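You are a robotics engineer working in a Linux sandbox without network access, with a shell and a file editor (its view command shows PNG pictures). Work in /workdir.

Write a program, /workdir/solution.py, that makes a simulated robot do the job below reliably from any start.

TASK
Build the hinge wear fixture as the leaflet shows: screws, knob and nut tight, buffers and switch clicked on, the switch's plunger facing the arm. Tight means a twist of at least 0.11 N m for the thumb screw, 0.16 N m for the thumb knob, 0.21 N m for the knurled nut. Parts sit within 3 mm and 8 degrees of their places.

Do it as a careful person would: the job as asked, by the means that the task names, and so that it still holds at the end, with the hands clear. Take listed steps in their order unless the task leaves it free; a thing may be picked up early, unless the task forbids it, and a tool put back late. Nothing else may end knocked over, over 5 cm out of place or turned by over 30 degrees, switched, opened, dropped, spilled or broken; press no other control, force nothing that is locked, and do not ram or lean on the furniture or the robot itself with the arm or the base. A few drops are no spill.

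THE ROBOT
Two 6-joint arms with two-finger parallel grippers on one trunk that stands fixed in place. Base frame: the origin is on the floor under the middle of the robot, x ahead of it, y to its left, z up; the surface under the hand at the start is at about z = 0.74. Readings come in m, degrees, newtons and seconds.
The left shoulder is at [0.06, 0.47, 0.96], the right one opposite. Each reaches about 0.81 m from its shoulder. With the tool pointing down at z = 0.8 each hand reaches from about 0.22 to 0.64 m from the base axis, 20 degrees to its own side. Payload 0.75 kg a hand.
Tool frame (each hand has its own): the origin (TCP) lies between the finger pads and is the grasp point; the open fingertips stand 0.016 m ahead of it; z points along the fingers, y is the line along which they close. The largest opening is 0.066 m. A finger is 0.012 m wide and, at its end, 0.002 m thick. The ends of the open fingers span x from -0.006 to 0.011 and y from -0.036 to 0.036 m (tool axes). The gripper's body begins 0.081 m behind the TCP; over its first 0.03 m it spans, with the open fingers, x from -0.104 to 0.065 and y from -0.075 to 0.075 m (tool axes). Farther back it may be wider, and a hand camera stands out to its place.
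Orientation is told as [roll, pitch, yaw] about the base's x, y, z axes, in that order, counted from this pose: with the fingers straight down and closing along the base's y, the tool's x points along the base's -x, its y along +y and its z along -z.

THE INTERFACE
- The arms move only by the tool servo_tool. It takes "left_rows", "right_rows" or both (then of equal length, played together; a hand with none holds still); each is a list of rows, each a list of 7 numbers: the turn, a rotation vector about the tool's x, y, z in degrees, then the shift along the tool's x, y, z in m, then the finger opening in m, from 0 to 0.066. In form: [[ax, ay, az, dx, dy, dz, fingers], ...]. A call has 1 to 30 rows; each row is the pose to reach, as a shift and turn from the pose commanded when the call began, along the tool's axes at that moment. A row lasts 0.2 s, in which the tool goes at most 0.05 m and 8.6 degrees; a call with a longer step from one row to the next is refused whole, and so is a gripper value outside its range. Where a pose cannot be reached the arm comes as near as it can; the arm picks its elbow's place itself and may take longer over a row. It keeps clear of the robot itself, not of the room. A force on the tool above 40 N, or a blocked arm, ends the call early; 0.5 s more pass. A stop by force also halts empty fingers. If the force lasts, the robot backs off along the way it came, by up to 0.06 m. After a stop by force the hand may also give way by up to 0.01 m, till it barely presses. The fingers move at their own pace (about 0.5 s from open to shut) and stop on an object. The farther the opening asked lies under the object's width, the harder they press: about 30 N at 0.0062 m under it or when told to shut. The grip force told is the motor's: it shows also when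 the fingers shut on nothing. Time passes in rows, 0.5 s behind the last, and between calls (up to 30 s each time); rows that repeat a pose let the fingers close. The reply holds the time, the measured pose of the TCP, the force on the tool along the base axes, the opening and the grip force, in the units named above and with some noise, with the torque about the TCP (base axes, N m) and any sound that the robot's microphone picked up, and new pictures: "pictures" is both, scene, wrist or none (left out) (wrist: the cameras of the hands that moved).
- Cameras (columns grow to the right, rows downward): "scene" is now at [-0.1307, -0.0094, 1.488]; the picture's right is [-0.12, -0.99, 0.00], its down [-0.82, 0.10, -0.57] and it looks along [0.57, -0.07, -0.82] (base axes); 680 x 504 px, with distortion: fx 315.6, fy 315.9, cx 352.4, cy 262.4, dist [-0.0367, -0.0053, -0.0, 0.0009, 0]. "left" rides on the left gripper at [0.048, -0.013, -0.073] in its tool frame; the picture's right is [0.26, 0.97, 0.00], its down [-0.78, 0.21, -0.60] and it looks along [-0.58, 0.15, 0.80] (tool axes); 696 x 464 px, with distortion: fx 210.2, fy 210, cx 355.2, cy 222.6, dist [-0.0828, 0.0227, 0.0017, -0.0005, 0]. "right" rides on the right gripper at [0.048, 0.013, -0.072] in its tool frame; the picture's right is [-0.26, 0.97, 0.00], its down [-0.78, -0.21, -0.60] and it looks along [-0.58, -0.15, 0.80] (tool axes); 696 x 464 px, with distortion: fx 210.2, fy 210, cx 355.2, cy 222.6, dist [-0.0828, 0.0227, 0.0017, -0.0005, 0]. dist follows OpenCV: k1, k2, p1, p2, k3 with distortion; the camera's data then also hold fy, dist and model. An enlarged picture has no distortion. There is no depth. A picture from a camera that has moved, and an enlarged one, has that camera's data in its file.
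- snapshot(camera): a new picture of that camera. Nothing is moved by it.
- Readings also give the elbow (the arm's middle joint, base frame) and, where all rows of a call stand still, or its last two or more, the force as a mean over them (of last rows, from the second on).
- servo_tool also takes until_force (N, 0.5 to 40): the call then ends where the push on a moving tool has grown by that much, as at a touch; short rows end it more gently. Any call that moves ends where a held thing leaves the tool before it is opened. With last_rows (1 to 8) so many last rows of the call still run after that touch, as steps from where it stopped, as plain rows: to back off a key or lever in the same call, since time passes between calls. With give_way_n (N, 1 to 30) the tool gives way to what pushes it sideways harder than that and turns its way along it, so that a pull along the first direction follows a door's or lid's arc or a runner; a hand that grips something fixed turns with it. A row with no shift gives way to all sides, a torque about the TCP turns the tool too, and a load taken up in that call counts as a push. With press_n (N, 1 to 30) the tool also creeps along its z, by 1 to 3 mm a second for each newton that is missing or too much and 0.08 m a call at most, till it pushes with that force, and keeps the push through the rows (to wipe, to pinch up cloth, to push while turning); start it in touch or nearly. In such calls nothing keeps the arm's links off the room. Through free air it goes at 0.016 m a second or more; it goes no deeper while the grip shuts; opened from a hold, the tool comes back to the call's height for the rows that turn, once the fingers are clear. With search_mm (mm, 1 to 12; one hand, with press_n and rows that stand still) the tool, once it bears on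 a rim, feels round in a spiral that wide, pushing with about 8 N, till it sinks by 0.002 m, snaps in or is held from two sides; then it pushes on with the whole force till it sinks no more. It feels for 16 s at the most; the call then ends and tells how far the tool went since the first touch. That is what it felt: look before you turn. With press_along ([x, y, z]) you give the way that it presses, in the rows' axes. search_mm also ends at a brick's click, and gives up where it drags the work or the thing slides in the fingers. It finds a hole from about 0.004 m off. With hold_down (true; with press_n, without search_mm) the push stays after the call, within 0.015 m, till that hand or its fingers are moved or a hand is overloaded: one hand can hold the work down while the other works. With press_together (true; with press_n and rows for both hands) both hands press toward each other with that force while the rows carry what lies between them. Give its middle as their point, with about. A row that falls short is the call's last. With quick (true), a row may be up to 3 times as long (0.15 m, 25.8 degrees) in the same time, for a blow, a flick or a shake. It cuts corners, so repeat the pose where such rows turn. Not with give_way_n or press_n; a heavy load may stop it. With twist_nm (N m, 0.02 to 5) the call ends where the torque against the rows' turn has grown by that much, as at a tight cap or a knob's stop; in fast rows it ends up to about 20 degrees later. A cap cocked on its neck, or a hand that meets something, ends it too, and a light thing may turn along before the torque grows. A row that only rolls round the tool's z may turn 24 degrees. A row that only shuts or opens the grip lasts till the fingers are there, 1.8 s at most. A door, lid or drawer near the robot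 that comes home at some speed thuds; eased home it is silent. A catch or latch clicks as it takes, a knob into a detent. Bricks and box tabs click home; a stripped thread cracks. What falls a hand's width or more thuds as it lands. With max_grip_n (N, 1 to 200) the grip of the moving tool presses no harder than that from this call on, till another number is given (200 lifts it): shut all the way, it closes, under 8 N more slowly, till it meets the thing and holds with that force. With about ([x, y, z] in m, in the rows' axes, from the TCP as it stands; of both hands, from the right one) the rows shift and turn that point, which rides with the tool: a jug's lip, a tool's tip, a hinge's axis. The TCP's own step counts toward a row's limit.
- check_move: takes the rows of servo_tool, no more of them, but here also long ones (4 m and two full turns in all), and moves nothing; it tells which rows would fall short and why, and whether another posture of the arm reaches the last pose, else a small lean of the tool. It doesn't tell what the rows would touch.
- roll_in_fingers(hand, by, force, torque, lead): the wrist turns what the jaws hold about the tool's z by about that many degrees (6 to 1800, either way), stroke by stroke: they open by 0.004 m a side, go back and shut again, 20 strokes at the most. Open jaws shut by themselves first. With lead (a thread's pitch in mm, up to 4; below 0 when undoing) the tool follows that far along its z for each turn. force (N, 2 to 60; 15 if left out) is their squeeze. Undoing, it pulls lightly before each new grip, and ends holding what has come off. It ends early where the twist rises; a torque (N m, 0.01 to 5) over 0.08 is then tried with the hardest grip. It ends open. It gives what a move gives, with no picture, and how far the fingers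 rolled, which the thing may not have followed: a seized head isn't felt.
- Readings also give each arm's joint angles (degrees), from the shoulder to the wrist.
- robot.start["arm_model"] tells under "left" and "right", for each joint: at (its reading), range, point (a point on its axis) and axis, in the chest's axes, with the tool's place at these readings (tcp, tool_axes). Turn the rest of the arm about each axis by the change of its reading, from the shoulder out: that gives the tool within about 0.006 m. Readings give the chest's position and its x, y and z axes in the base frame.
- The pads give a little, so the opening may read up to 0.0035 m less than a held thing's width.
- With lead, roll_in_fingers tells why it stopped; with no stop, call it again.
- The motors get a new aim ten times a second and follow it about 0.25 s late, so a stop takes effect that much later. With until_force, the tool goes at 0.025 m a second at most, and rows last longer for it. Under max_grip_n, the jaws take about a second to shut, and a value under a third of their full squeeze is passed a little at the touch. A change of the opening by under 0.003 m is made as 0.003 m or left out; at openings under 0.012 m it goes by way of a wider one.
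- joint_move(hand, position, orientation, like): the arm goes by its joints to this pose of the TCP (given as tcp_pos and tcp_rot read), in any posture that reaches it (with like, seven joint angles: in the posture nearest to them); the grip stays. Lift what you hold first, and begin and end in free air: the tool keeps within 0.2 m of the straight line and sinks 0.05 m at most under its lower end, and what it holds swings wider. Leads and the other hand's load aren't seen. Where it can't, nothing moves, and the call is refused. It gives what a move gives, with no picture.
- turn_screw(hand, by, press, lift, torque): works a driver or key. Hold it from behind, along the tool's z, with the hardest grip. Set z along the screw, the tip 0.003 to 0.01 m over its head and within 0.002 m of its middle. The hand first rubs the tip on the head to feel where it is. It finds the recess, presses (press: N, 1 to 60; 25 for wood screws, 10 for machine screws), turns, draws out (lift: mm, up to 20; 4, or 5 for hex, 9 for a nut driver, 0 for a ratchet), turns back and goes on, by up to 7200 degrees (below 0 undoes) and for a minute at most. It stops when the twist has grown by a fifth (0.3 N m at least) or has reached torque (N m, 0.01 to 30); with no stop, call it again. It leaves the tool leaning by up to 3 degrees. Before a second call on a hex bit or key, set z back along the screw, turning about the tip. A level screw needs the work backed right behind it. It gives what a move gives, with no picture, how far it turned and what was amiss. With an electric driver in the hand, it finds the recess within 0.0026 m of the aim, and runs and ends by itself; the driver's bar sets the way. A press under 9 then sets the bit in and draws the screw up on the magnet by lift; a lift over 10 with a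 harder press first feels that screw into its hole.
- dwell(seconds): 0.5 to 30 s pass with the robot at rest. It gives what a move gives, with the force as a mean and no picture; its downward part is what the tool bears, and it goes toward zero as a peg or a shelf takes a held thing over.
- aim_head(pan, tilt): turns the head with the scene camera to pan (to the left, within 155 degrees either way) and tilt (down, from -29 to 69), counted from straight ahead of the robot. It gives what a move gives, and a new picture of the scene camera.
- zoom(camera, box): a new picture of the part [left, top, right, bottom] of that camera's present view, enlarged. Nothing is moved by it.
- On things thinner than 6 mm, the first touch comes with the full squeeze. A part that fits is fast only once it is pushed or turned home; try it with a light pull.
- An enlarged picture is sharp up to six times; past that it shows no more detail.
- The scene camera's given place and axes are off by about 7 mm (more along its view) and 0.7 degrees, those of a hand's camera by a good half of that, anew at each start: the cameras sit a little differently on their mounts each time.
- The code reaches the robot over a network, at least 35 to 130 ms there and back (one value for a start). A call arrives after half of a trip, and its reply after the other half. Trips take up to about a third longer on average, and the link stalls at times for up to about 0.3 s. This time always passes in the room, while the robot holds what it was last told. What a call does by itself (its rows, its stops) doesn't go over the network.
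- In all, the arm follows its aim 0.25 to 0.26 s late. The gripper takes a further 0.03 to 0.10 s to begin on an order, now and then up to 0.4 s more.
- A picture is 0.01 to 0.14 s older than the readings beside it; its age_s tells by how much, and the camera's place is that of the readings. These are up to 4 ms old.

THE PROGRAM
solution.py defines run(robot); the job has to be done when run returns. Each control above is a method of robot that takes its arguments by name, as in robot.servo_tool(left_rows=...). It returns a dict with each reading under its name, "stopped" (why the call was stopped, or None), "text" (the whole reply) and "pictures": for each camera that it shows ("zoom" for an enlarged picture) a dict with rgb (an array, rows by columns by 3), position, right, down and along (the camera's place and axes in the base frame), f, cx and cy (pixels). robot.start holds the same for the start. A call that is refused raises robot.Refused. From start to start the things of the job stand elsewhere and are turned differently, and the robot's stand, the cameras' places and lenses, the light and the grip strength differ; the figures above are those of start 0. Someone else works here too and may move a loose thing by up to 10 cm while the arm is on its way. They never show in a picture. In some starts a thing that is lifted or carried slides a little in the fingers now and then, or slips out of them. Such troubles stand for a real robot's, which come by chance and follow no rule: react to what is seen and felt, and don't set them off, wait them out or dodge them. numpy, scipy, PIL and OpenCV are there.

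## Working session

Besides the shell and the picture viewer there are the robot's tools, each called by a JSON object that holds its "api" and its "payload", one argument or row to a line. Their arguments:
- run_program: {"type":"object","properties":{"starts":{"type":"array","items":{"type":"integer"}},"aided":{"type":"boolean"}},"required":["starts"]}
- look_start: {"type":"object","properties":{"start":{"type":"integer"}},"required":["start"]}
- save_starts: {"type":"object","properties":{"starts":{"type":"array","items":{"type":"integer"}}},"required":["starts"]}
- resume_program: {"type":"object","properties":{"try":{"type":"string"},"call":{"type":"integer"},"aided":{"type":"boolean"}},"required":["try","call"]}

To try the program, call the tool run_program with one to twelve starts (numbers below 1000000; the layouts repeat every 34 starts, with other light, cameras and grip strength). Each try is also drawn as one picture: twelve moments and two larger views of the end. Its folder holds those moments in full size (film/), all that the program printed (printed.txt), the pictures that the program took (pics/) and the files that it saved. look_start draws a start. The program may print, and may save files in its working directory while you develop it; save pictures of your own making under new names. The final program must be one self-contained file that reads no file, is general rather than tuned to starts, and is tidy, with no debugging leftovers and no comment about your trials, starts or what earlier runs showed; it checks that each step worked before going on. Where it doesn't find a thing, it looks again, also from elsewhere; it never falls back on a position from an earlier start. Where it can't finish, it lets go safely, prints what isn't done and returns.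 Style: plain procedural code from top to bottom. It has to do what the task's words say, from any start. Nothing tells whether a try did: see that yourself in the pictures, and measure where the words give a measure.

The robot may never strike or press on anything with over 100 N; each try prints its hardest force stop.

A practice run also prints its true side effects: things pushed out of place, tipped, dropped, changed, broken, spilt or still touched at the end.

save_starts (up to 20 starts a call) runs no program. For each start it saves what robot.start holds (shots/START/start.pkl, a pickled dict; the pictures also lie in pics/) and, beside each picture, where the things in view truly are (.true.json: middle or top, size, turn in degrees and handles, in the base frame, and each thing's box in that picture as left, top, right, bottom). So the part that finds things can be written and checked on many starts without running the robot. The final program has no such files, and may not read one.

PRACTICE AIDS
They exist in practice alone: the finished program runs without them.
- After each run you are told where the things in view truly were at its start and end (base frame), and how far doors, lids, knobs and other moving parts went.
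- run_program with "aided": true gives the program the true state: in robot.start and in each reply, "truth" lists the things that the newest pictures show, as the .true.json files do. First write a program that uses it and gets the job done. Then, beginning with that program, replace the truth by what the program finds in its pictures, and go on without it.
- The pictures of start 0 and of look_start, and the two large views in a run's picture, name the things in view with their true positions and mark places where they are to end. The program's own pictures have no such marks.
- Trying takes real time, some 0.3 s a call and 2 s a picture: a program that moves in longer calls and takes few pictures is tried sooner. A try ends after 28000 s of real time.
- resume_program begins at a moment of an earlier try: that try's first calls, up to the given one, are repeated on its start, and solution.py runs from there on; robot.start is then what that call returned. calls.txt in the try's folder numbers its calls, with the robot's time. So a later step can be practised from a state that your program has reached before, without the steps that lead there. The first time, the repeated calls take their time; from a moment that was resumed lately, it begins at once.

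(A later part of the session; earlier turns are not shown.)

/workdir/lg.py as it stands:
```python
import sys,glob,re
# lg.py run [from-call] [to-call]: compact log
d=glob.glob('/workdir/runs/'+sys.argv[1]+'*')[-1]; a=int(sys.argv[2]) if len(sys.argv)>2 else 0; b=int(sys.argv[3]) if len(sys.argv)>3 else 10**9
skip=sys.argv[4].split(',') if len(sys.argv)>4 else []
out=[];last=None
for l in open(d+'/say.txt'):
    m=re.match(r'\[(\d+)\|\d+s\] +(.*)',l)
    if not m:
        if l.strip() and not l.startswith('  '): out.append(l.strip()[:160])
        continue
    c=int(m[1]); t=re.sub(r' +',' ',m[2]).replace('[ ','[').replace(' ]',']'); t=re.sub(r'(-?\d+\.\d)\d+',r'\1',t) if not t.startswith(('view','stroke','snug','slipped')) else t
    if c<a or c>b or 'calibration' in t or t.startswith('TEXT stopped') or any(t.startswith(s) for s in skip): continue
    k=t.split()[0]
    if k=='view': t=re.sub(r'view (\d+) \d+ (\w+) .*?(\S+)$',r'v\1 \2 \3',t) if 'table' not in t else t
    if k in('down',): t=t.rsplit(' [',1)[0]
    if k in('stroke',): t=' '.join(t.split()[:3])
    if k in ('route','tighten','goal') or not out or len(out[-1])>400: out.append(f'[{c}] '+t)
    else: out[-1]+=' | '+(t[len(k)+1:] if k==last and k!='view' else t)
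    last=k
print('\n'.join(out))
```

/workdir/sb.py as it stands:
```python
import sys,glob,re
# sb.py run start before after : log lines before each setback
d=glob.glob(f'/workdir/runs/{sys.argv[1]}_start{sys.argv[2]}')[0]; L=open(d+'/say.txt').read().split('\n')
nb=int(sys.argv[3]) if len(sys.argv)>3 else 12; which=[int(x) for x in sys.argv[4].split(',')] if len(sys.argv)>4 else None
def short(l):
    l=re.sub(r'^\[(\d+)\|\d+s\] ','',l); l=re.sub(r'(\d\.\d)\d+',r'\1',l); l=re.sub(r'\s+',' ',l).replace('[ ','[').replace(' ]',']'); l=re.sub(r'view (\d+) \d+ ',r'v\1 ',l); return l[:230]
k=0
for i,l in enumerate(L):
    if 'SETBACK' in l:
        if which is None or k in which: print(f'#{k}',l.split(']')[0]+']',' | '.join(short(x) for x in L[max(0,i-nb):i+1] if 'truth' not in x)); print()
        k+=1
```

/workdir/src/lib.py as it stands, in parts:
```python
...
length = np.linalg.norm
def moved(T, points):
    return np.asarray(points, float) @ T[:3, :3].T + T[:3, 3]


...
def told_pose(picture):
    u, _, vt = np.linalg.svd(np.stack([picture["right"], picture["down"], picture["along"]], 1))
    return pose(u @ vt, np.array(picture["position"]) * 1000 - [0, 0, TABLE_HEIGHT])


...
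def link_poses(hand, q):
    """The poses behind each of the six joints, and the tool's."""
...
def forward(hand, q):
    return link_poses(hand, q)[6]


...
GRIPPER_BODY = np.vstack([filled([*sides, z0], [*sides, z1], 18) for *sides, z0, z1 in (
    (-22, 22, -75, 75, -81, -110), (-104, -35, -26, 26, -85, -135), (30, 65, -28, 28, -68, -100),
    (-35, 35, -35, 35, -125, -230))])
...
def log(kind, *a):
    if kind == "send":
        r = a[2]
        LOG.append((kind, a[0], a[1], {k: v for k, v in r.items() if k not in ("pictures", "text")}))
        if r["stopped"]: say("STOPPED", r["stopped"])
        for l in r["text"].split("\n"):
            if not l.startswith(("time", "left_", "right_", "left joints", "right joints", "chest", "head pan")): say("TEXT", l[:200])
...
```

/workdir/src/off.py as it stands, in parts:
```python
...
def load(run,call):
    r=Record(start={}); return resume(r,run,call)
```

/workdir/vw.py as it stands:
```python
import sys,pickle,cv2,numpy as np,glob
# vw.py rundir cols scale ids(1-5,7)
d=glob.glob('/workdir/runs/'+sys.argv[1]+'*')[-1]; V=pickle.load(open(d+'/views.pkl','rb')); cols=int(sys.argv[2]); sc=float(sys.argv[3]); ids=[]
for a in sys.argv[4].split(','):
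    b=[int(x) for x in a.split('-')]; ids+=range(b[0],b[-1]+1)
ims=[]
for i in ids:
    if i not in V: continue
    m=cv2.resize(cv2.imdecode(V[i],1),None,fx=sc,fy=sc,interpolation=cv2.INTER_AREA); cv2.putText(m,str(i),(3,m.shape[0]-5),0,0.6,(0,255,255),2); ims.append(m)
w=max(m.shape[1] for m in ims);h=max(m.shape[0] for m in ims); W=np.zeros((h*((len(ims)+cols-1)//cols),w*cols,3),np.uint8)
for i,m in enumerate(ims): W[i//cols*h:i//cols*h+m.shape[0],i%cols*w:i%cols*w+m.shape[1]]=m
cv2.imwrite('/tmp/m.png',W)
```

```bash
cd /workdir; python sb.py 033 2 12 0,1; python sb.py 033 7 14 0,1,2; python lg.py 033_start13 | grep "goal" | head -12 | cut -c1-1500 | head -4
```

```text
#0 [255|501s] TEXT left hand out of reach, approached as far as the arm can: row 3 (row 3: the arm would meet the robot's body; short by 0.0 m and 1.0 degrees) | TEXT left hand out of reach, approached as far as the arm can: row 4 (row 4: the arm would meet the robot's body; short by 0.0 m and 0.0 degrees) | settle [2.0 -8.3 73.5] | TEXT left hand out of reach, approached as far as the arm can: row 3 (row 3: the arm would meet the robot's body; short by 0.0 m and 1.0 degrees) | TEXT left hand out of reach, approached as far as the arm can: row 4 (row 4: the arm would meet the robot's body; short by 0.0 m and 0.0 degrees) | settle [1.8 -9.2 74.1] | TEXT left hand out of reach, approached as far as the arm can: row 3 (row 3: the arm would meet the robot's body; short by 0.0 m and 1.0 degrees) | TEXT left hand out of reach, approached as far as the arm can: row 4 (row 4: the arm would meet the robot's body; short by 0.0 m and 0.0 degrees) | settle [2.0 -10.2 74.2] | TEXT left hand out of reach, approached as far as the arm can: row 3 (row 3: the arm would meet the robot's body; short by 0.0 m and 1.0 degrees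) | TEXT left hand out of reach, approached as far as the arm can: row 4 (row 4: the arm would meet the robot's body; short by 0.0 m and 0.0 degrees) | settle [2.0 -11.0 74.5] | SETBACK the fingers do not get round the first screw

#1 [296|569s] TEXT left hand out of reach, approached as far as the arm can: row 2 (row 2: the arm would meet the robot's body; short by 0.0 m and 0.0 degrees) | TEXT left hand out of reach, approached as far as the arm can: row 4 (row 4: the arm would meet the robot's body; short by 0.0 m and 0.0 degrees) | settle [20.6 3.2 71.0] | TEXT left hand out of reach, approached as far as the arm can: row 2 (row 2: the arm would meet the robot's body; short by 0.0 m and 0.0 degrees) | TEXT left hand out of reach, approached as far as the arm can: row 4 (row 4: the arm would meet the robot's body; short by 0.0 m and 0.0 degrees) | settle [20.3 -0.2 71.3] | TEXT left hand out of reach, approached as far as the arm can: row 2 (row 2: the arm would meet the robot's body; short by 0.0 m and 0.0 degrees) | TEXT left hand out of reach, approached as far as the arm can: row 5 (row 5: the arm would meet the robot's body; short by 0.0 m and 0.0 degrees) | settle [21.5 -2.1 71.7] | TEXT left hand out of reach, approached as far as the arm can: row 3 (row 3: the arm would meet the robot's body; short by 0.0 m and 1.0 degrees) | TEXT left hand out of reach, approached as far as the arm can: row 4 (row 4: the arm would meet the robot's body; short by 0.0 m and 0.0 degrees) | settle [21.1 -3.1 72.6] | SETBACK the fingers do not get round the first screw

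#0 [220|471s]  down -2 [-0.2 -1.4 -0.4] [13.8, -18.4, 3.1] | checkpoint on bracket 205 | v48 seat fixture 0.9/259 | fixture [0.6 0.4 -0.9] [0.4 0.0 -0.0] | v49 check bracket 0.9/651 | check bracket [-0.2 2.9 0.1 -5.7 -0.6 1.6] | v50 seat fixture 0.9/357 | fixture [-0.4 3.3 0.2] [-0.1 0.0 0.1] | v51 check bracket 0.8/694 | check bracket [0.1 -0.7 -0.0 -1.5 0.9 25.2] | v52 seat fixture 0.8/291 | fixture [-0.0 -0.2 0.5] [-0.2 -0.0 0.0] | v53 check bracket 0.9/519 | check bracket [-0.3 2.5 0.0 -7.4 -0.3 1.0] | SETBACK the bracket does not sit on its seat

#1 [235|538s] v51 check bracket 0.8/694 | check bracket [0.1 -0.7 -0.0 -1.5 0.9 25.2] | v52 seat fixture 0.8/291 | fixture [-0.0 -0.2 0.5] [-0.2 -0.0 0.0] | v53 check bracket 0.9/519 | check bracket [-0.3 2.5 0.0 -7.4 -0.3 1.0] | SETBACK the bracket does not sit on its seat | checkpoint setback 220 | view 54 table; missing [] weak [] odd [('first screw', 180, 28)] | goal [0. 0. 90. 410. 50. 0.] 0.0 now [0. 0. 91.4 415.2 49.0 -0.] 0.1 | checkpoint mounted bracket 233 | route first screw left [520. 460. 28.] tilt 10.0 10.0 grip [0. 0. 17.] costs [1.4 0.0 23.0] | v55 spot first screw 0.1/158 | SETBACK the first screw is not where it was

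#2 [303|641s] settle [0.1 -1.2 3.5] | settle [-0.4 0.8 -0.2] | settle [0.0 -0.2 0.8] |  down 7 [1. -1.6 11.1] [-1.6, 5.7, 4.3] |  down 6.1 [-0.6 0.5 7.2] [-5.8, 14.9, 4.0] |  down 1.5 [-0.4 0.2 3.7] [-5.6, 16.2, 3.9] | checkpoint on first screw 295 | v67 seat fixture 0.9/202 | fixture [0.2 0.2 -0.3] [0.0 0.0 0.0] | v68 check first screw 0.9/270 | check first screw [0.2 -2.1 -0.0 0.4 -0.2 3.9] | checkpoint put first screw 300 | tighten right -55 20 | v69 spot first screw 0.2/192 | SETBACK the first screw is not where it was

[69] goal [0. 0. -90. 460. -20. 0.] 1.3 now [-0. 0. -89.9 609.7 -50.3 0.] 405.0
[133] goal [0. 0. -90. 460. -20. 0.] 1.3 now [-0. -0. -89.9 609.7 -50.3 0.] 405.0 | v37 seat 0.92/355 | fixture [0.1 0.3 -0.4] [0.0 0.0 0.0] | v38 seat 0.68/201 | base [-0.7 0.2 -0.6] | settle [-0.2 -0.0 0.1] | pull right 0.0 111.7 [125. -50. 54.] [-0.2 -0.0 2.1] [-149.7 30.4 0.] | v39 seat 0.97/454 | fixture [0.4 -1.0 0.9] [-0.2 -0.2 -0.0] | v40 seat 0.93/356 | base [-0.0 0.2 0.1] | settle [0.8 -2.1 2.5]
[177] goal [0. 0. -90. 460. -20. 0.] 1.3 now [0. 0. -92.3 461.5 -24.1 -0.] 99.0 | v42 seat 0.94/345 | fixture [-0.2 0.4 0.1] [0.1 0.0 0.0] | v43 seat 0.73/197 | base [-0.1 0.5 -0.4] | settle [-0.7 -0.4 -0.2] | pull right 0.1 93.7 [125. -50.1 54.] [-0.7 -0.4 1.7] [3.6 1.9 -0.] | v44 seat 0.98/304 | fixture [-1.3 0.0 -0.9] [-0.0 -0.0 -0.0] | v45 seat 0.85/164 | base [-0.3 0.3 0.0] | settle [-0.5 -0.2 1.9]
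[209] goal [0. 0. -90. 460. -20. 0.] 1.3 now [-0. 0. -92.4 461.2 -24.2 0.] 99.0 | v47 seat 0.95/345 | fixture [-0.2 0.6 0.1] [0.1 0.0 0.0] | v48 seat 0.74/198 | base [-0.7 -0.0 -0.9] | settle [-0.6 0.3 0.5] | pull right 0.1 113.5 [125. -50.1 54.] [-0.6 0.3 2.5] [4.2 1.9 0.] | v49 seat 0.97/304 | fixture [-0.4 0.5 -0.2] [-0.0 -0.1 -0.1] | v50 seat 0.85/166 | base [-0.1 0.2 0.2] | settle [-0.8 -0.4 1.8]
```

```bash
cd /workdir; python vw.py 033_start8 3 0.6 55,108,109,184,185,186
```

```text
(no output)
```

View /tmp/m.png

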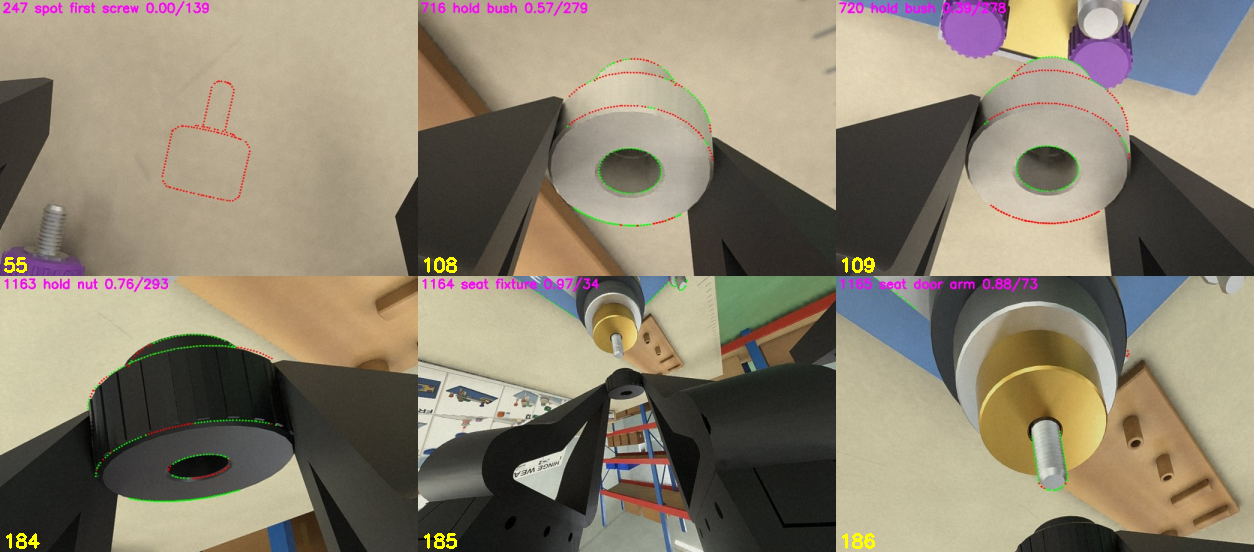

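```bash
cd /workdir; python vw.py 033_start7 4 0.47 46,47,49,51,53,55,68,69; for s in 13 8 2 7; do grep "pulled left\|pulled right" runs/033_start$s/say.txt | head -34 | awk '{$1="";$2="";print}' | sed -E 's/([0-9])\.[0-9]*/\1/g; s/ +/ /g; s/\[ /[/g; s/ \]/]/g; s/,//g' | awk 'NR%6==1||NR%6==2' | tr '\n' '|'; echo; done
```

```text
 right [-0 -0 -1] [-8 0 0] [-13 -7 -6]| left [3 -0 -0] [-8 0 -10] [16 -11 5]| right [1 -3 -0] [-8 0 0] [21 7 -5]| left [6 4 0] [-12 -1 -10] [24 -10 3]| right [1 -5 -1] [-8 3 0] [16 3 -4]| left [4 2 -0] [-16 -2 -10] [25 -5 6]| right [0 -2 -1] [-8 4 0] [16 1 -3]| left [1 1 -0] [-16 -2 -10] [23 -4 6]| right [-1 -0 -2] [-8 4 0] [14 1 -5]| left [1 0 -0] [-16 -2 -10] [22 -4 5]| right [-2 -2 0] [-8 0 0] [-4 -13 5]| left [0 -1 0] [-8 0 -10] [18 -10 3]|
 left [-1 -0 -0] [-8 0 0] [-14 7 -6]| right [3 0 0] [-8 0 -10] [1 1 7]| left [-1 -3 -1] [-8 0 0] [20 -9 -8]| right [-38 26 -21] [0 -5 -2] [9 8 -1]| left [0 -3 2] [-8 0 0] [20 -8 -3]| right [6 -4 0] [-11 1 -10] [24 8 3]| left [-2 -3 1] [-8 2 0] [16 -9 -3]| right [4 -2 0] [-16 3 -10] [23 4 4]| left [-1 -2 1] [-8 2 0] [13 -7 -2]| right [2 -0 0] [-16 3 -10] [23 4 6]| left [-0 -1 1] [-8 2 0] [12 -7 -0]| right [1 -0 0] [-16 3 -10] [21 4 6]|
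 right [0 0 3] [-8 0 -0] [-0 -1 -0]| left [2 0 0] [-8 0 -10] [16 -8 7]| right [-1 3 2] [-8 -0 -0] [19 9 -3]| left [5 5 0] [-11 -3 -10] [24 -5 3]| right [-2 3 1] [-8 -1 -0] [12 5 -4]| left [4 2 0] [-14 -4 -10] [24 -2 4]| right [-1 1 0] [-7 -1 -0] [14 7 -2]| left [2 0 0] [-14 -4 -10] [21 -2 6]| right [-1 0 0] [-7 -1 -0] [13 6 0]| left [3 0 0] [-14 -4 -10] [21 -1 7]|
 left [0 -0 1] [-8 0 0] [0 -1 1]| right [3 -0 -0] [-8 0 -10] [16 10 6]| left [-2 -5 0] [-8 2 0] [16 -9 -2]| right [4 -4 0] [-11 1 -10] [22 8 3]| left [-2 -3 0] [-8 5 0] [14 -12 0]| right [3 -2 0] [-15 1 -10] [23 7 4]| left [-1 -1 1] [-8 5 0] [13 -11 0]| right [3 -2 0] [-16 1 -10] [21 3 7]| left [0 0 0] [-8 5 0] [11 -8 0]| right [4 -3 0] [-19 1 -10] [22 4 10]| left [1 0 0] [-8 5 0] [6 -2 1]| right [4 -3 0] [-22 2 -10] [15 -6 15]|
```

View /tmp/m.png

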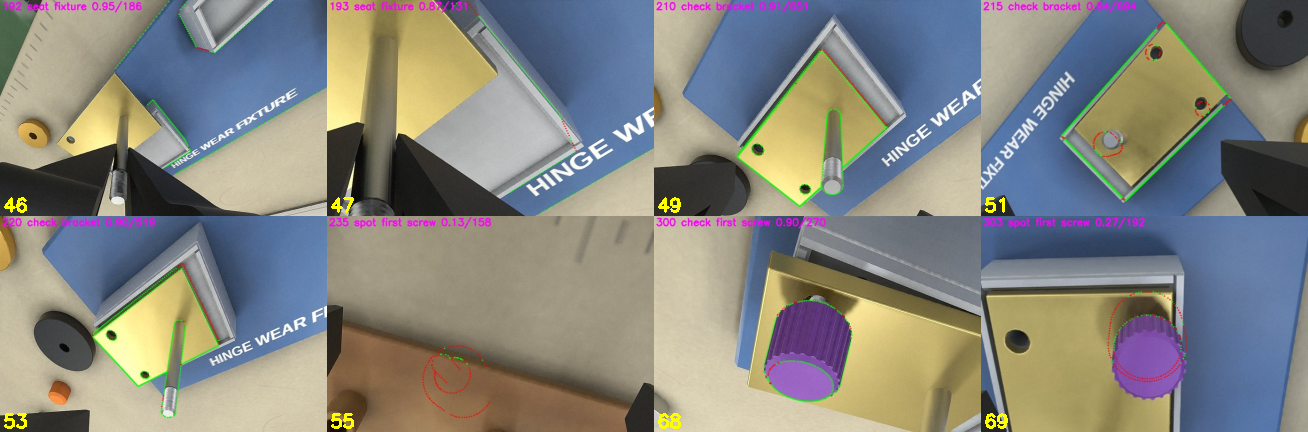

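```bash
cd /workdir; python lg.py 033_start7 150 211 | cut -c1-1200; python vw.py 033_start7 2 0.8 44,45,47,48
```

```text
[150] pulled left [0.2 -4.7 1.2] [-8. 1.0 0.] [18.5, -8.5, -2.7] | right [5.8 -3.8 0.4] [-10.9 0.5 -10.] [23.2, 9.8, 4.3] | left [-2.4 -5.9 0.9] [-8. 2.8 0.] [16.3, -9.7, -2.6] | right [4.7 -4.7 0.7] [-11.9 1.6 -10.] [22.6, 8.7, 3.7] | left [-1.5 -5.4 1.] [-8. 4.2 0.] [16.1, -11.5, -3.2] | right [5.8 -3.0 0.4] [-13.6 1.6 -10.] [23.2, 7.5, 5.0] | left [-1.9 -4.3 1.0] [-8. 5. 0.] [14.0, -11.9, 1.0] | right [4.4 -2.8 0.4] [-14.5 1.6 -10.] [23.6, 7.1, 5.8]
[154] pulled left [-2.4 -3.7 0.8] [-8. 5. 0.] [14.1, -12.5, 0.0] | right [3.7 -2.1 0.5] [-15.0 1.6 -10.] [23.6, 7.8, 4.8] | left [-1.4 -2.8 0.9] [-8. 5. 0.] [14.8, -11.6, 0.6] | right [4.2 -2.4 0.4] [-15.8 1.6 -10.] [24.2, 6.8, 5.2] | left [-1.1 -2.6 1.1] [-8. 5. 0.] [13.1, -10.8, 0.6] | right [3.6 -2.5 0.2] [-16.2 1.6 -10.] [22.3, 5.1, 6.3] | left [-1.2 -1.9 1.1] [-8. 5. 0.] [13.6, -11.0, 0.0] | right [3.8 -2.4 0.4] [-16.7 1.6 -10.] [21.3, 3.4, 7.4]
[158] pulled left [0.0 -1.4 0.8] [-8. 5. 0.] [14.7, -10.0, 0.2] | right [4.6 -2.8 0.5] [-17.6 1.6 -10.] [21.6, 4.6, 8.2] | left [0.0 -0.8 0.9] [-8. 5. 0.] [12.3, -9.9, -0.4] | right [4.2 -3.2 0.5] [-18.3 1.8 -10.] [22.2, 4.2, 6.8] | left [0.4 0.2 0.9] [-8. 5. 0.] [11.8, -8.7, 0.5] | right [4.0 -3.1 0.3] [-19.0 1.9 -10.] [22.2, 4.4, 10.2] | left [1.7 0.3 0.5] [-8. 5. 0.] [13.6, -9.7, -0.6] | right [5.2 -2.9 0.5] [-20.3 1.9 -10.] [21.8, 2.8, 8.9]
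[162] pulled left [1.6 0.9 0.3] [-8. 5. 0.] [10.5, -6.1, 0.3] | right [4.3 -3.2 0.5] [-21.1 2.0 -10.] [21.4, 2.1, 11.0] | left [1.6 0.9 0.3] [-8. 5. 0.] [6.9, -2.9, 1.0] | right [4.3 -3.1 0.4] [-22.0 2.1 -10.] [15.0, -6.1, 15.1] | view 41 table; missing [] weak [] odd [('first screw', 180, 28)] | checkpoint pulled 179
[179] goal [0. 0. 90. 410. 50. 0.] 0.0 now [0. -0. 91.4 415.2 49.0 0.] 0.1
[179] route bracket left final tilt 10.0 10.0 grip [0. 0. 55.] costs [0.0 0.1 0.] | v42 spot 0.88/538 | spot [0.1 0.3 -1.3] [0. 0. -0.5] at [577.7 306.7 41.1] 0.0 | v43 spot 0.87/667 | spot [-0.3 0.2 0.4] [-0. -0. 0.1] at [577.4 306.9 41.5] 0.0 | settle [0.6 -0.1 -0.0] | v44 hold 0.94/410 | hold gap 7.2 turn [-0.8 -2. -0.0] shift [0.9 -0.3 0.3] | checkpoint fetched bracket 188 | v45 hold 0.86/427 | hold gap 7.2 turn [-0.2 -0.4 0.0] shift [0.6 -0.3 -0.3]
[192] v46 seat 0.95/186 | fixture [-0.0 -0.4 0.0] [-0.0 -0.0 -0.0] | v47 seat 0.87/131 | base [-0.2 -3.3 0.6] | settle [1.1 0.4 3.1] | [-0.8 0.7 -2.5] | [-0.3 0.2 -2.0] | [-0.5 0.4 -2.5] | [-1.1 1.2 -3.4] | down -2 [-0.2 -1.4 -0.4] | checkpoint on bracket 205 | v48 seat 0.97/259 | fixture [0.6 0.4 -0.9] [0.4 0.0 -0.0] | v49 check 0.91/651 | check bracket [-0.2 2.9 0.1 -5.7 -0.6 1.6]
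```

View /tmp/m.png

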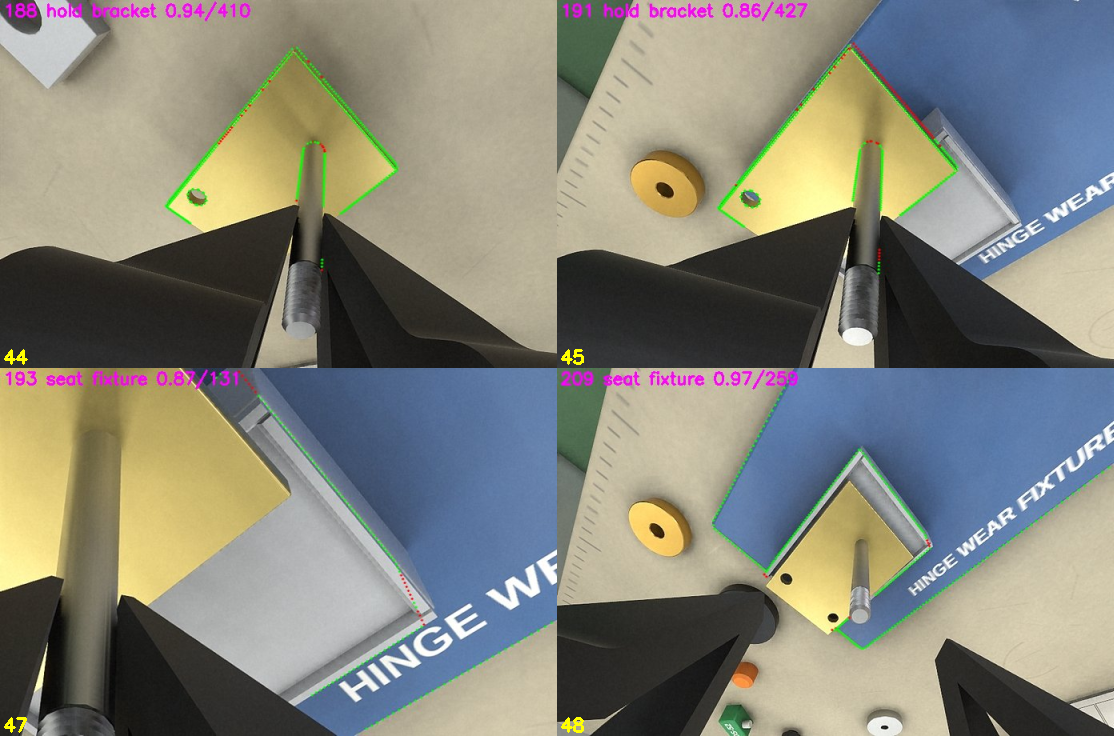

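```bash
cd /workdir/src; grep -n "route first screw" ../runs/033_start2/say.txt | cut -c1-150; cat > t.py <<'E'
from lib import *
L=pickle.load(open('../runs/033_start2/log.pkl','rb'))
last=None
for e in L:
    if e[0]=='send' and e[3]['stopped'] is None and 'left' in e[1]:
        c,q=e[1]['left']; T=forward('left',q); Tc=forward('left',c)
        if length(T[:3,3]-Tc[:3,3])>30 and (last is None or length(q-last)>3):
            last=q; P=link_poses('left',q); B=moved(T,GRIPPER_BODY)
            print(e[3]['time'],q.round(),'tcp',T[:3,3].round(),'elbow',P[2][:3,3].round(),'wrist',P[4][:3,3].round(),'motor',moved(T,[-104,0,-85]).round(),moved(T,[-104,0,-135]).round(),'cam',moved(T,[65,0,-90]).round(),'minx',B[B[:,0].argmin()].round())
E
python t.py | head -12; python - <<'E'
from PIL import Image
a=Image.open('/workdir/start0/pics/000_scene.png'); b=Image.open('/workdir/runs/033_start2/film.png').crop((0,600,640,1000))
W=Image.new('RGB',(1320,504)); W.paste(a,(0,0)); W.paste(b,(680,0)); W.save('/tmp/m.png')
E
```

```text
39:[89|251s] route first screw right [ 334.  -100.     9.5] tilt 20.0 20.0 grip [ 0.  0. 22.] costs [ 0.25  0.25 11.25]
152:[229|486s] route first screw left final tilt 40.0 50.0 grip [ 0.  0. 22.] costs [1.02 1.57 0.  ]
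178:[269|544s] route first screw left final tilt 40.0 50.0 grip [ 0.  0. 22.] costs [1.03 2.32 0.  ]
204:[310|614s] route first screw left final tilt 40.0 50.0 grip [ 0.  0. 22.] costs [1.49 1.72 0.  ]
230:[351|687s] route first screw left final tilt 40.0 50.0 grip [ 0.  0. 22.] costs [2.75 2.   0.  ]
269.3 [ -17.   56.   49.   -9.   71. -122.] tcp [610. 271.  59.] elbow [331. 388. 337.] wrist [607. 303. 256.] motor [577. 382. 126.] [576. 391. 176.] cam [629. 225. 158.] minx [530. 287. 167.]
348.4 [ -27.   49.   66.  -21.   58. -109.] tcp [539. 162.  56.] elbow [298. 351. 371.] wrist [541. 229. 244.] motor [535. 288. 101.] [535. 305. 148.] cam [543. 131. 162.] minx [464. 206. 127.]
349.8 [ -27.   47.   70.  -22.   56. -109.] tcp [526. 160.  56.] elbow [291. 350. 381.] wrist [528. 228. 243.] motor [521. 287. 101.] [521. 304. 148.] cam [530. 129. 162.] minx [450. 205. 127.]
351.2 [ -28.   45.   75.  -22.   53. -109.] tcp [511. 159.  56.] elbow [283. 350. 392.] wrist [513. 227. 243.] motor [506. 286. 100.] [506. 303. 147.] cam [516. 129. 162.] minx [435. 203. 127.]
352.5 [ -29.   43.   79.  -23.   51. -109.] tcp [497. 157.  56.] elbow [276. 350. 401.] wrist [499. 225. 243.] motor [492. 284. 100.] [493. 301. 147.] cam [501. 127. 162.] minx [422. 202. 126.]
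353.9 [ -30.   40.   83.  -24.   49. -108.] tcp [483. 156.  56.] elbow [268. 349. 409.] wrist [484. 224. 243.] motor [478. 283. 100.] [478. 300. 147.] cam [487. 126. 162.] minx [407. 201. 126.]
355.2 [ -31.   39.   87.  -24.   47. -108.] tcp [469. 156.  56.] elbow [261. 350. 417.] wrist [471. 224. 243.] motor [464. 282. 100.] [465. 300. 147.] cam [473. 126. 162.] minx [394. 201. 126.]
356.6 [ -32.   37.   90.  -25.   45. -108.] tcp [455. 155.  56.] elbow [253. 350. 424.] wrist [457. 223. 243.] motor [451. 281. 100.] [451. 299. 147.] cam [459. 125. 163.] minx [380. 200. 126.]
358.0 [ -33.   35.   93.  -25.   44. -108.] tcp [442. 154.  56.] elbow [247. 350. 430.] wrist [444. 223. 243.] motor [438. 281. 100.] [438. 298. 147.] cam [446. 124. 162.] minx [367. 200. 126.]
359.3 [ -34.   34.   97.  -26.   42. -108.] tcp [427. 154.  56.] elbow [239. 350. 437.] wrist [430. 222. 243.] motor [424. 281. 100.] [424. 298. 147.] cam [432. 124. 163.] minx [353. 199. 127.]
360.7 [ -35.   32.   99.  -26.   41. -108.] tcp [415. 154.  56.] elbow [233. 350. 442.] wrist [417. 222. 243.] motor [411. 280. 100.] [412. 297. 147.] cam [419. 123. 162.] minx [340. 199. 127.]
362.1 [ -36.   31.  102.  -27.   39. -108.] tcp [401. 153.  56.] elbow [225. 350. 448.] wrist [403. 221. 243.] motor [397. 280. 100.] [398. 297. 147.] cam [405. 123. 162.] minx [326. 199. 126.]
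```

View /tmp/m.png

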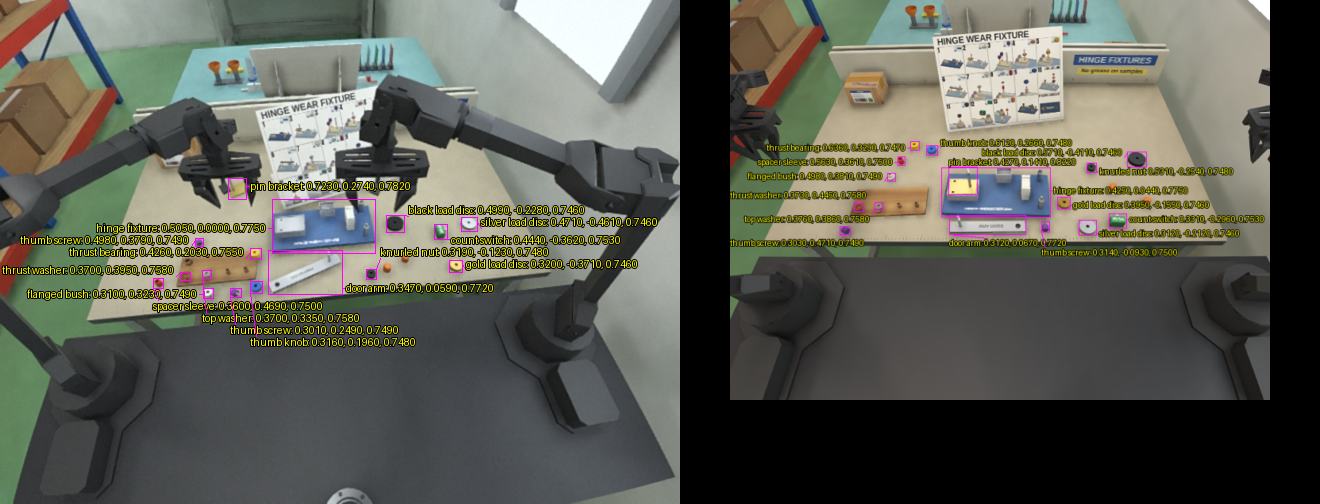

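```bash
cd /workdir/src; sed -i "s/if length(T\[:3,3\]-Tc\[:3,3\])>30 and (last is None or length(q-last)>3):/if T[1,3]<-50 and T[2,3]<100 and (last is None or length(q-last)>5):/" t.py; python t.py | head -5;  grep -l "meet the robot" ../runs/*/say.txt; python - <<'E'
from lib import *
import json
p=json.load(open('/workdir/start0/pics/000_scene.json')); T=told_pose(p)
K=np.array([[315.6,0,352.4],[0,315.9,262.4],[0,0,1]])
for u in ((66,340),(300,310),(470,293),(600,280),(675,475)):
    n=cv2.undistortPoints(np.array([[u]],float),K,np.array([-0.0367,-0.0053,0,0.0009,0]))[0,0]; r=T[:3,:3]@np.r_[n,1]
    print(u,[(T[:3,3]+r*(z-T[2,3])/r[2]).round() for z in (93,60)])
E
```

```text
457.8 [-79.  59.  47.  43.  71.  83.] tcp [303. -96.  89.] elbow [116. 187. 323.] wrist [173. -95. 240.] motor [ 169. -104.   86.] [ 136. -104.  123.] cam [293. -91. 200.] minx [124. -63. 238.]
../runs/033_start2/say.txt
(66, 340) [array([190., 598.,  93.]), array([206., 628.,  60.])]
(300, 310) [array([204.,  70.,  93.]), array([220.,  74.,  60.])]
(470, 293) [array([ 198., -332.,   93.]), array([ 215., -348.,   60.])]
(600, 280) [array([ 192., -670.,   93.]), array([ 208., -704.,   60.])]
(675, 475) [array([-219., -589.,   93.]), array([-223., -618.,   60.])]
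```

```bash
cd /workdir; python lg.py 033_start8 1040 1240 "down,settle,truth,checkpoint,spot" | cut -c1-700; echo; python lg.py 033_start8 | grep -o "^\[[0-9]*\] route.*costs" | sed -E 's/grip.*//' | tr '\n' ';'
```

```text
[1042] v162 seat 0.94/72 | fixture [-0.0 -0.3 -0.3] [0.0 0.0 0.0] | v163 check 0.94/287 | check silver disc [-0.4 -0.5 0.1 0.9 -0.5 -1.4]
[1043] route gold disc right final tilt 40.0 40.0 grip [0. 0. 9.] costs [1.0 0.9 0.] | v164 spot 1.00/362 | v165 spot 0.94/502 | slipped? 0.85 0.85 | v166 hold 0.85/326 | hold gap 34.3 turn [-0.1 -0.8 0.1] shift [-1.0 -0.1 -0.2] | slipped? 0.82 0.82 | v167 hold 0.82/329 | hold gap 34.3 turn [-0.1 -0.0 -0.0] shift [-0.0 -0.0 0.0] | v168 seat 0.98/66 | fixture [0.0 0.5 0.8] [0.0 -0.0 0.0] | v169 seat 0.96/79
[1059] base [0.9 0.0 -0.4] | v170 seat 1.00/77 | fixture [-0.0 -0.4 -0.9] [0.0 0.1 -0.] | v171 check 0.99/280 | check gold disc [-0.5 -0.4 -0.1 -0.4 0.8 -0.0]
[1075] route nut right final tilt 40.0 40.0 grip [0. 0. 12.] costs [1. 1.1 0.] | v172 spot 0.96/358 | v173 spot 0.86/343 | slipped? 0.76 0.81 | v174 hold 0.76/288 | hold gap 26.2 turn [-0.2 0.2 0.6] shift [0.5 0.3 -1.1] | slipped? 0.76 0.76 | v175 hold 0.76/293 | hold gap 26.2 turn [-0.1 0.1 0.0] shift [0.2 0.1 -0.4] | v176 seat 0.96/47 | fixture [0.1 0.0 0.1] [0.0 -0.0 0.0] | v177 seat 0.96/70 | base [-0.2 0.3 -1.1]
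[1119] slipped? 0.78 0.79 | v178 hold 0.78/292 | hold gap 26.2 turn [-0.0 0.2 0.1] shift [0.1 0.1 -0.4] | v179 seat 1.00/33 | fixture [0.1 -0.3 -0.5] [-0.0 -0. 0.0] | v180 seat 0.89/71 | base [1.2 0.5 -0.8] | slipped? 0.76 0.76 | v181 hold 0.76/292 | hold gap 26.2 turn [-0.0 0.1 0.0] shift [-0.0 0.0 -0.] | v182 seat 0.97/37 | fixture [-0.3 0.1 0.1] [0.0 0.0 0.0] | v183 seat 0.93/70 | base [1.3 0.7 -0.8]
[1163] slipped? 0.76 0.68 | v184 hold 0.76/293 | hold gap 26.2 turn [-0.0 0.1 0.0] shift [-0.0 0.0 -0.0] | v185 seat 0.97/34 | fixture [0.3 -0.1 -0.0] [0. -0.0 0.0] | v186 seat 0.88/73 | base [1.2 0.9 -0.4] | SETBACK the nut does not go on | touch down [0.5 -0.3 -0.4] | view 187 table; missing [] weak [] odd []
[1201] goal [0. 0. 90. 410. 50. 0.] 0.0 now [0. -0. 91.3 411.7 51.4 -0.] 0.1
[1201] route nut right final tilt 40.0 40.0 grip [0. 0. 12.] costs [1.2 1.3 0.] | v188 spot 0.96/358 | v189 spot 0.90/340 | v190 hold 0.86/309 | hold gap 26.9 turn [0.0 -0.2 0.1] shift [0.1 0.2 -1.1] | slipped? 0.81 0.81 | v191 hold 0.81/310 | hold gap 26.9 turn [0.0 -0.0 0.0] shift [0. -0.0 0.0] | v192 seat 0.97/36 | fixture [-0.3 -0.9 -1.0] [-0.0 0.0 0.1] | v193 seat 0.97/72 | base [2.0 0.7 -0.1]
[1232] v194 seat 1.00/28 | fixture [-0.0 0.0 -0.1] [0. 0.0 -0.0] | v195 check 0.95/395 | check nut [0.3 0.3 0.1 0.3 0.4 7.6]
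[1233] tighten left -150 150 | v196 spot 0.89/328 | at [2.6 -0.7 28.9]

[70] route door arm left [545. 500. 0.] tilt 0.0 0.0 ;[87] route switch right [382.5 -204.3 0.] tilt 0.0 0.0 ;[105] route bearing left [380. 600. 0.] tilt 0.0 0.0 ;[214] route bracket left final tilt 30.0 30.0 ;[245] route first screw left final tilt 30.0 60.0 ;[260] route first screw left final tilt 30.0 60.0 ;[420] route second screw left final tilt 30.0 60.0 ;[560] route thrust washer left final tilt 15.0 15.0 ;[631] route bearing left final tilt 15.0 15.0 ;[671] route door arm left final tilt 0.0 0.0 ;[704] route bush left final tilt 15.0 15.0 ;[738] route bush left final tilt 20.0 20.0 ;[805] route sleeve left final tilt 15.0 15.0 ;[841] route top washer left final tilt 15.0 15.0 ;[877] route knob left final tilt 15.0 15.0 ;[969] route black disc right final tilt 40.0 40.0 ;[1011] route silver disc right final tilt 40.0 40.0 ;[1043] route gold disc right final tilt 40.0 40.0 ;[1075] route nut right final tilt 40.0 40.0 ;[1201] route nut right final tilt 40.0 40.0 ;[1362] route switch right final tilt 20.0 20.0 ;[1422] route first buffer right final tilt 40.0 40.0 ;
```

```bash
cd /workdir/src; wc -l p*.py; cat build.py; cat ed.py; cat x12.py
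```

```text
  126 p1_geom.py
   91 p2_shapes.py
  148 p3_fit.py
  242 p4_arm.py
  121 p5_calib.py
  220 p6_plan.py
  239 p7_survey.py
  267 p8_handle.py
  446 p9_job.py
 1900 total
import sys, glob, re, os
os.chdir('/workdir/src')
final = len(sys.argv) > 1 and sys.argv[1] == 'final'
files = sorted(glob.glob('p[0-9]*.py'))
text = ''.join(open(f).read() for f in files)
if final:
    text = ''.join(re.sub(r'#F ', '', l) for l in text.splitlines(True) if not l.rstrip().endswith('#D'))
    open('/workdir/solution.py', 'w').write(text.rstrip() + '\n')
else:
    text += '\n\n' + open('debug.py').read()
    open('/workdir/src/lib.py', 'w').write(text)
    if len(sys.argv) > 1:
        text = text.replace('def run(robot):', 'def whole(robot):') + open(sys.argv[1]).read() + '''

def run(robot):
    try:
        experiment(Counted(robot))
    except Exception:
        import traceback; say(traceback.format_exc()); print(traceback.format_exc()[-600:])
    finally:
        say("end"); dump()
'''
        open('/workdir/solution.py', 'w').write(text)
def sub(f,*pairs):
    s=open(f).read()
    for a,b in zip(pairs[::2],pairs[1::2]):
        assert a in s,(f,a)
        s=s.replace(a,b)
    open(f,'w').write(s)
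def between(f,a,b,new):
    s=open(f).read(); i=s.index(a); j=s.index(b,i) if b else len(s); open(f,'w').write(s[:i]+new+s[j:])
def experiment(robot):
    whole(robot)
```

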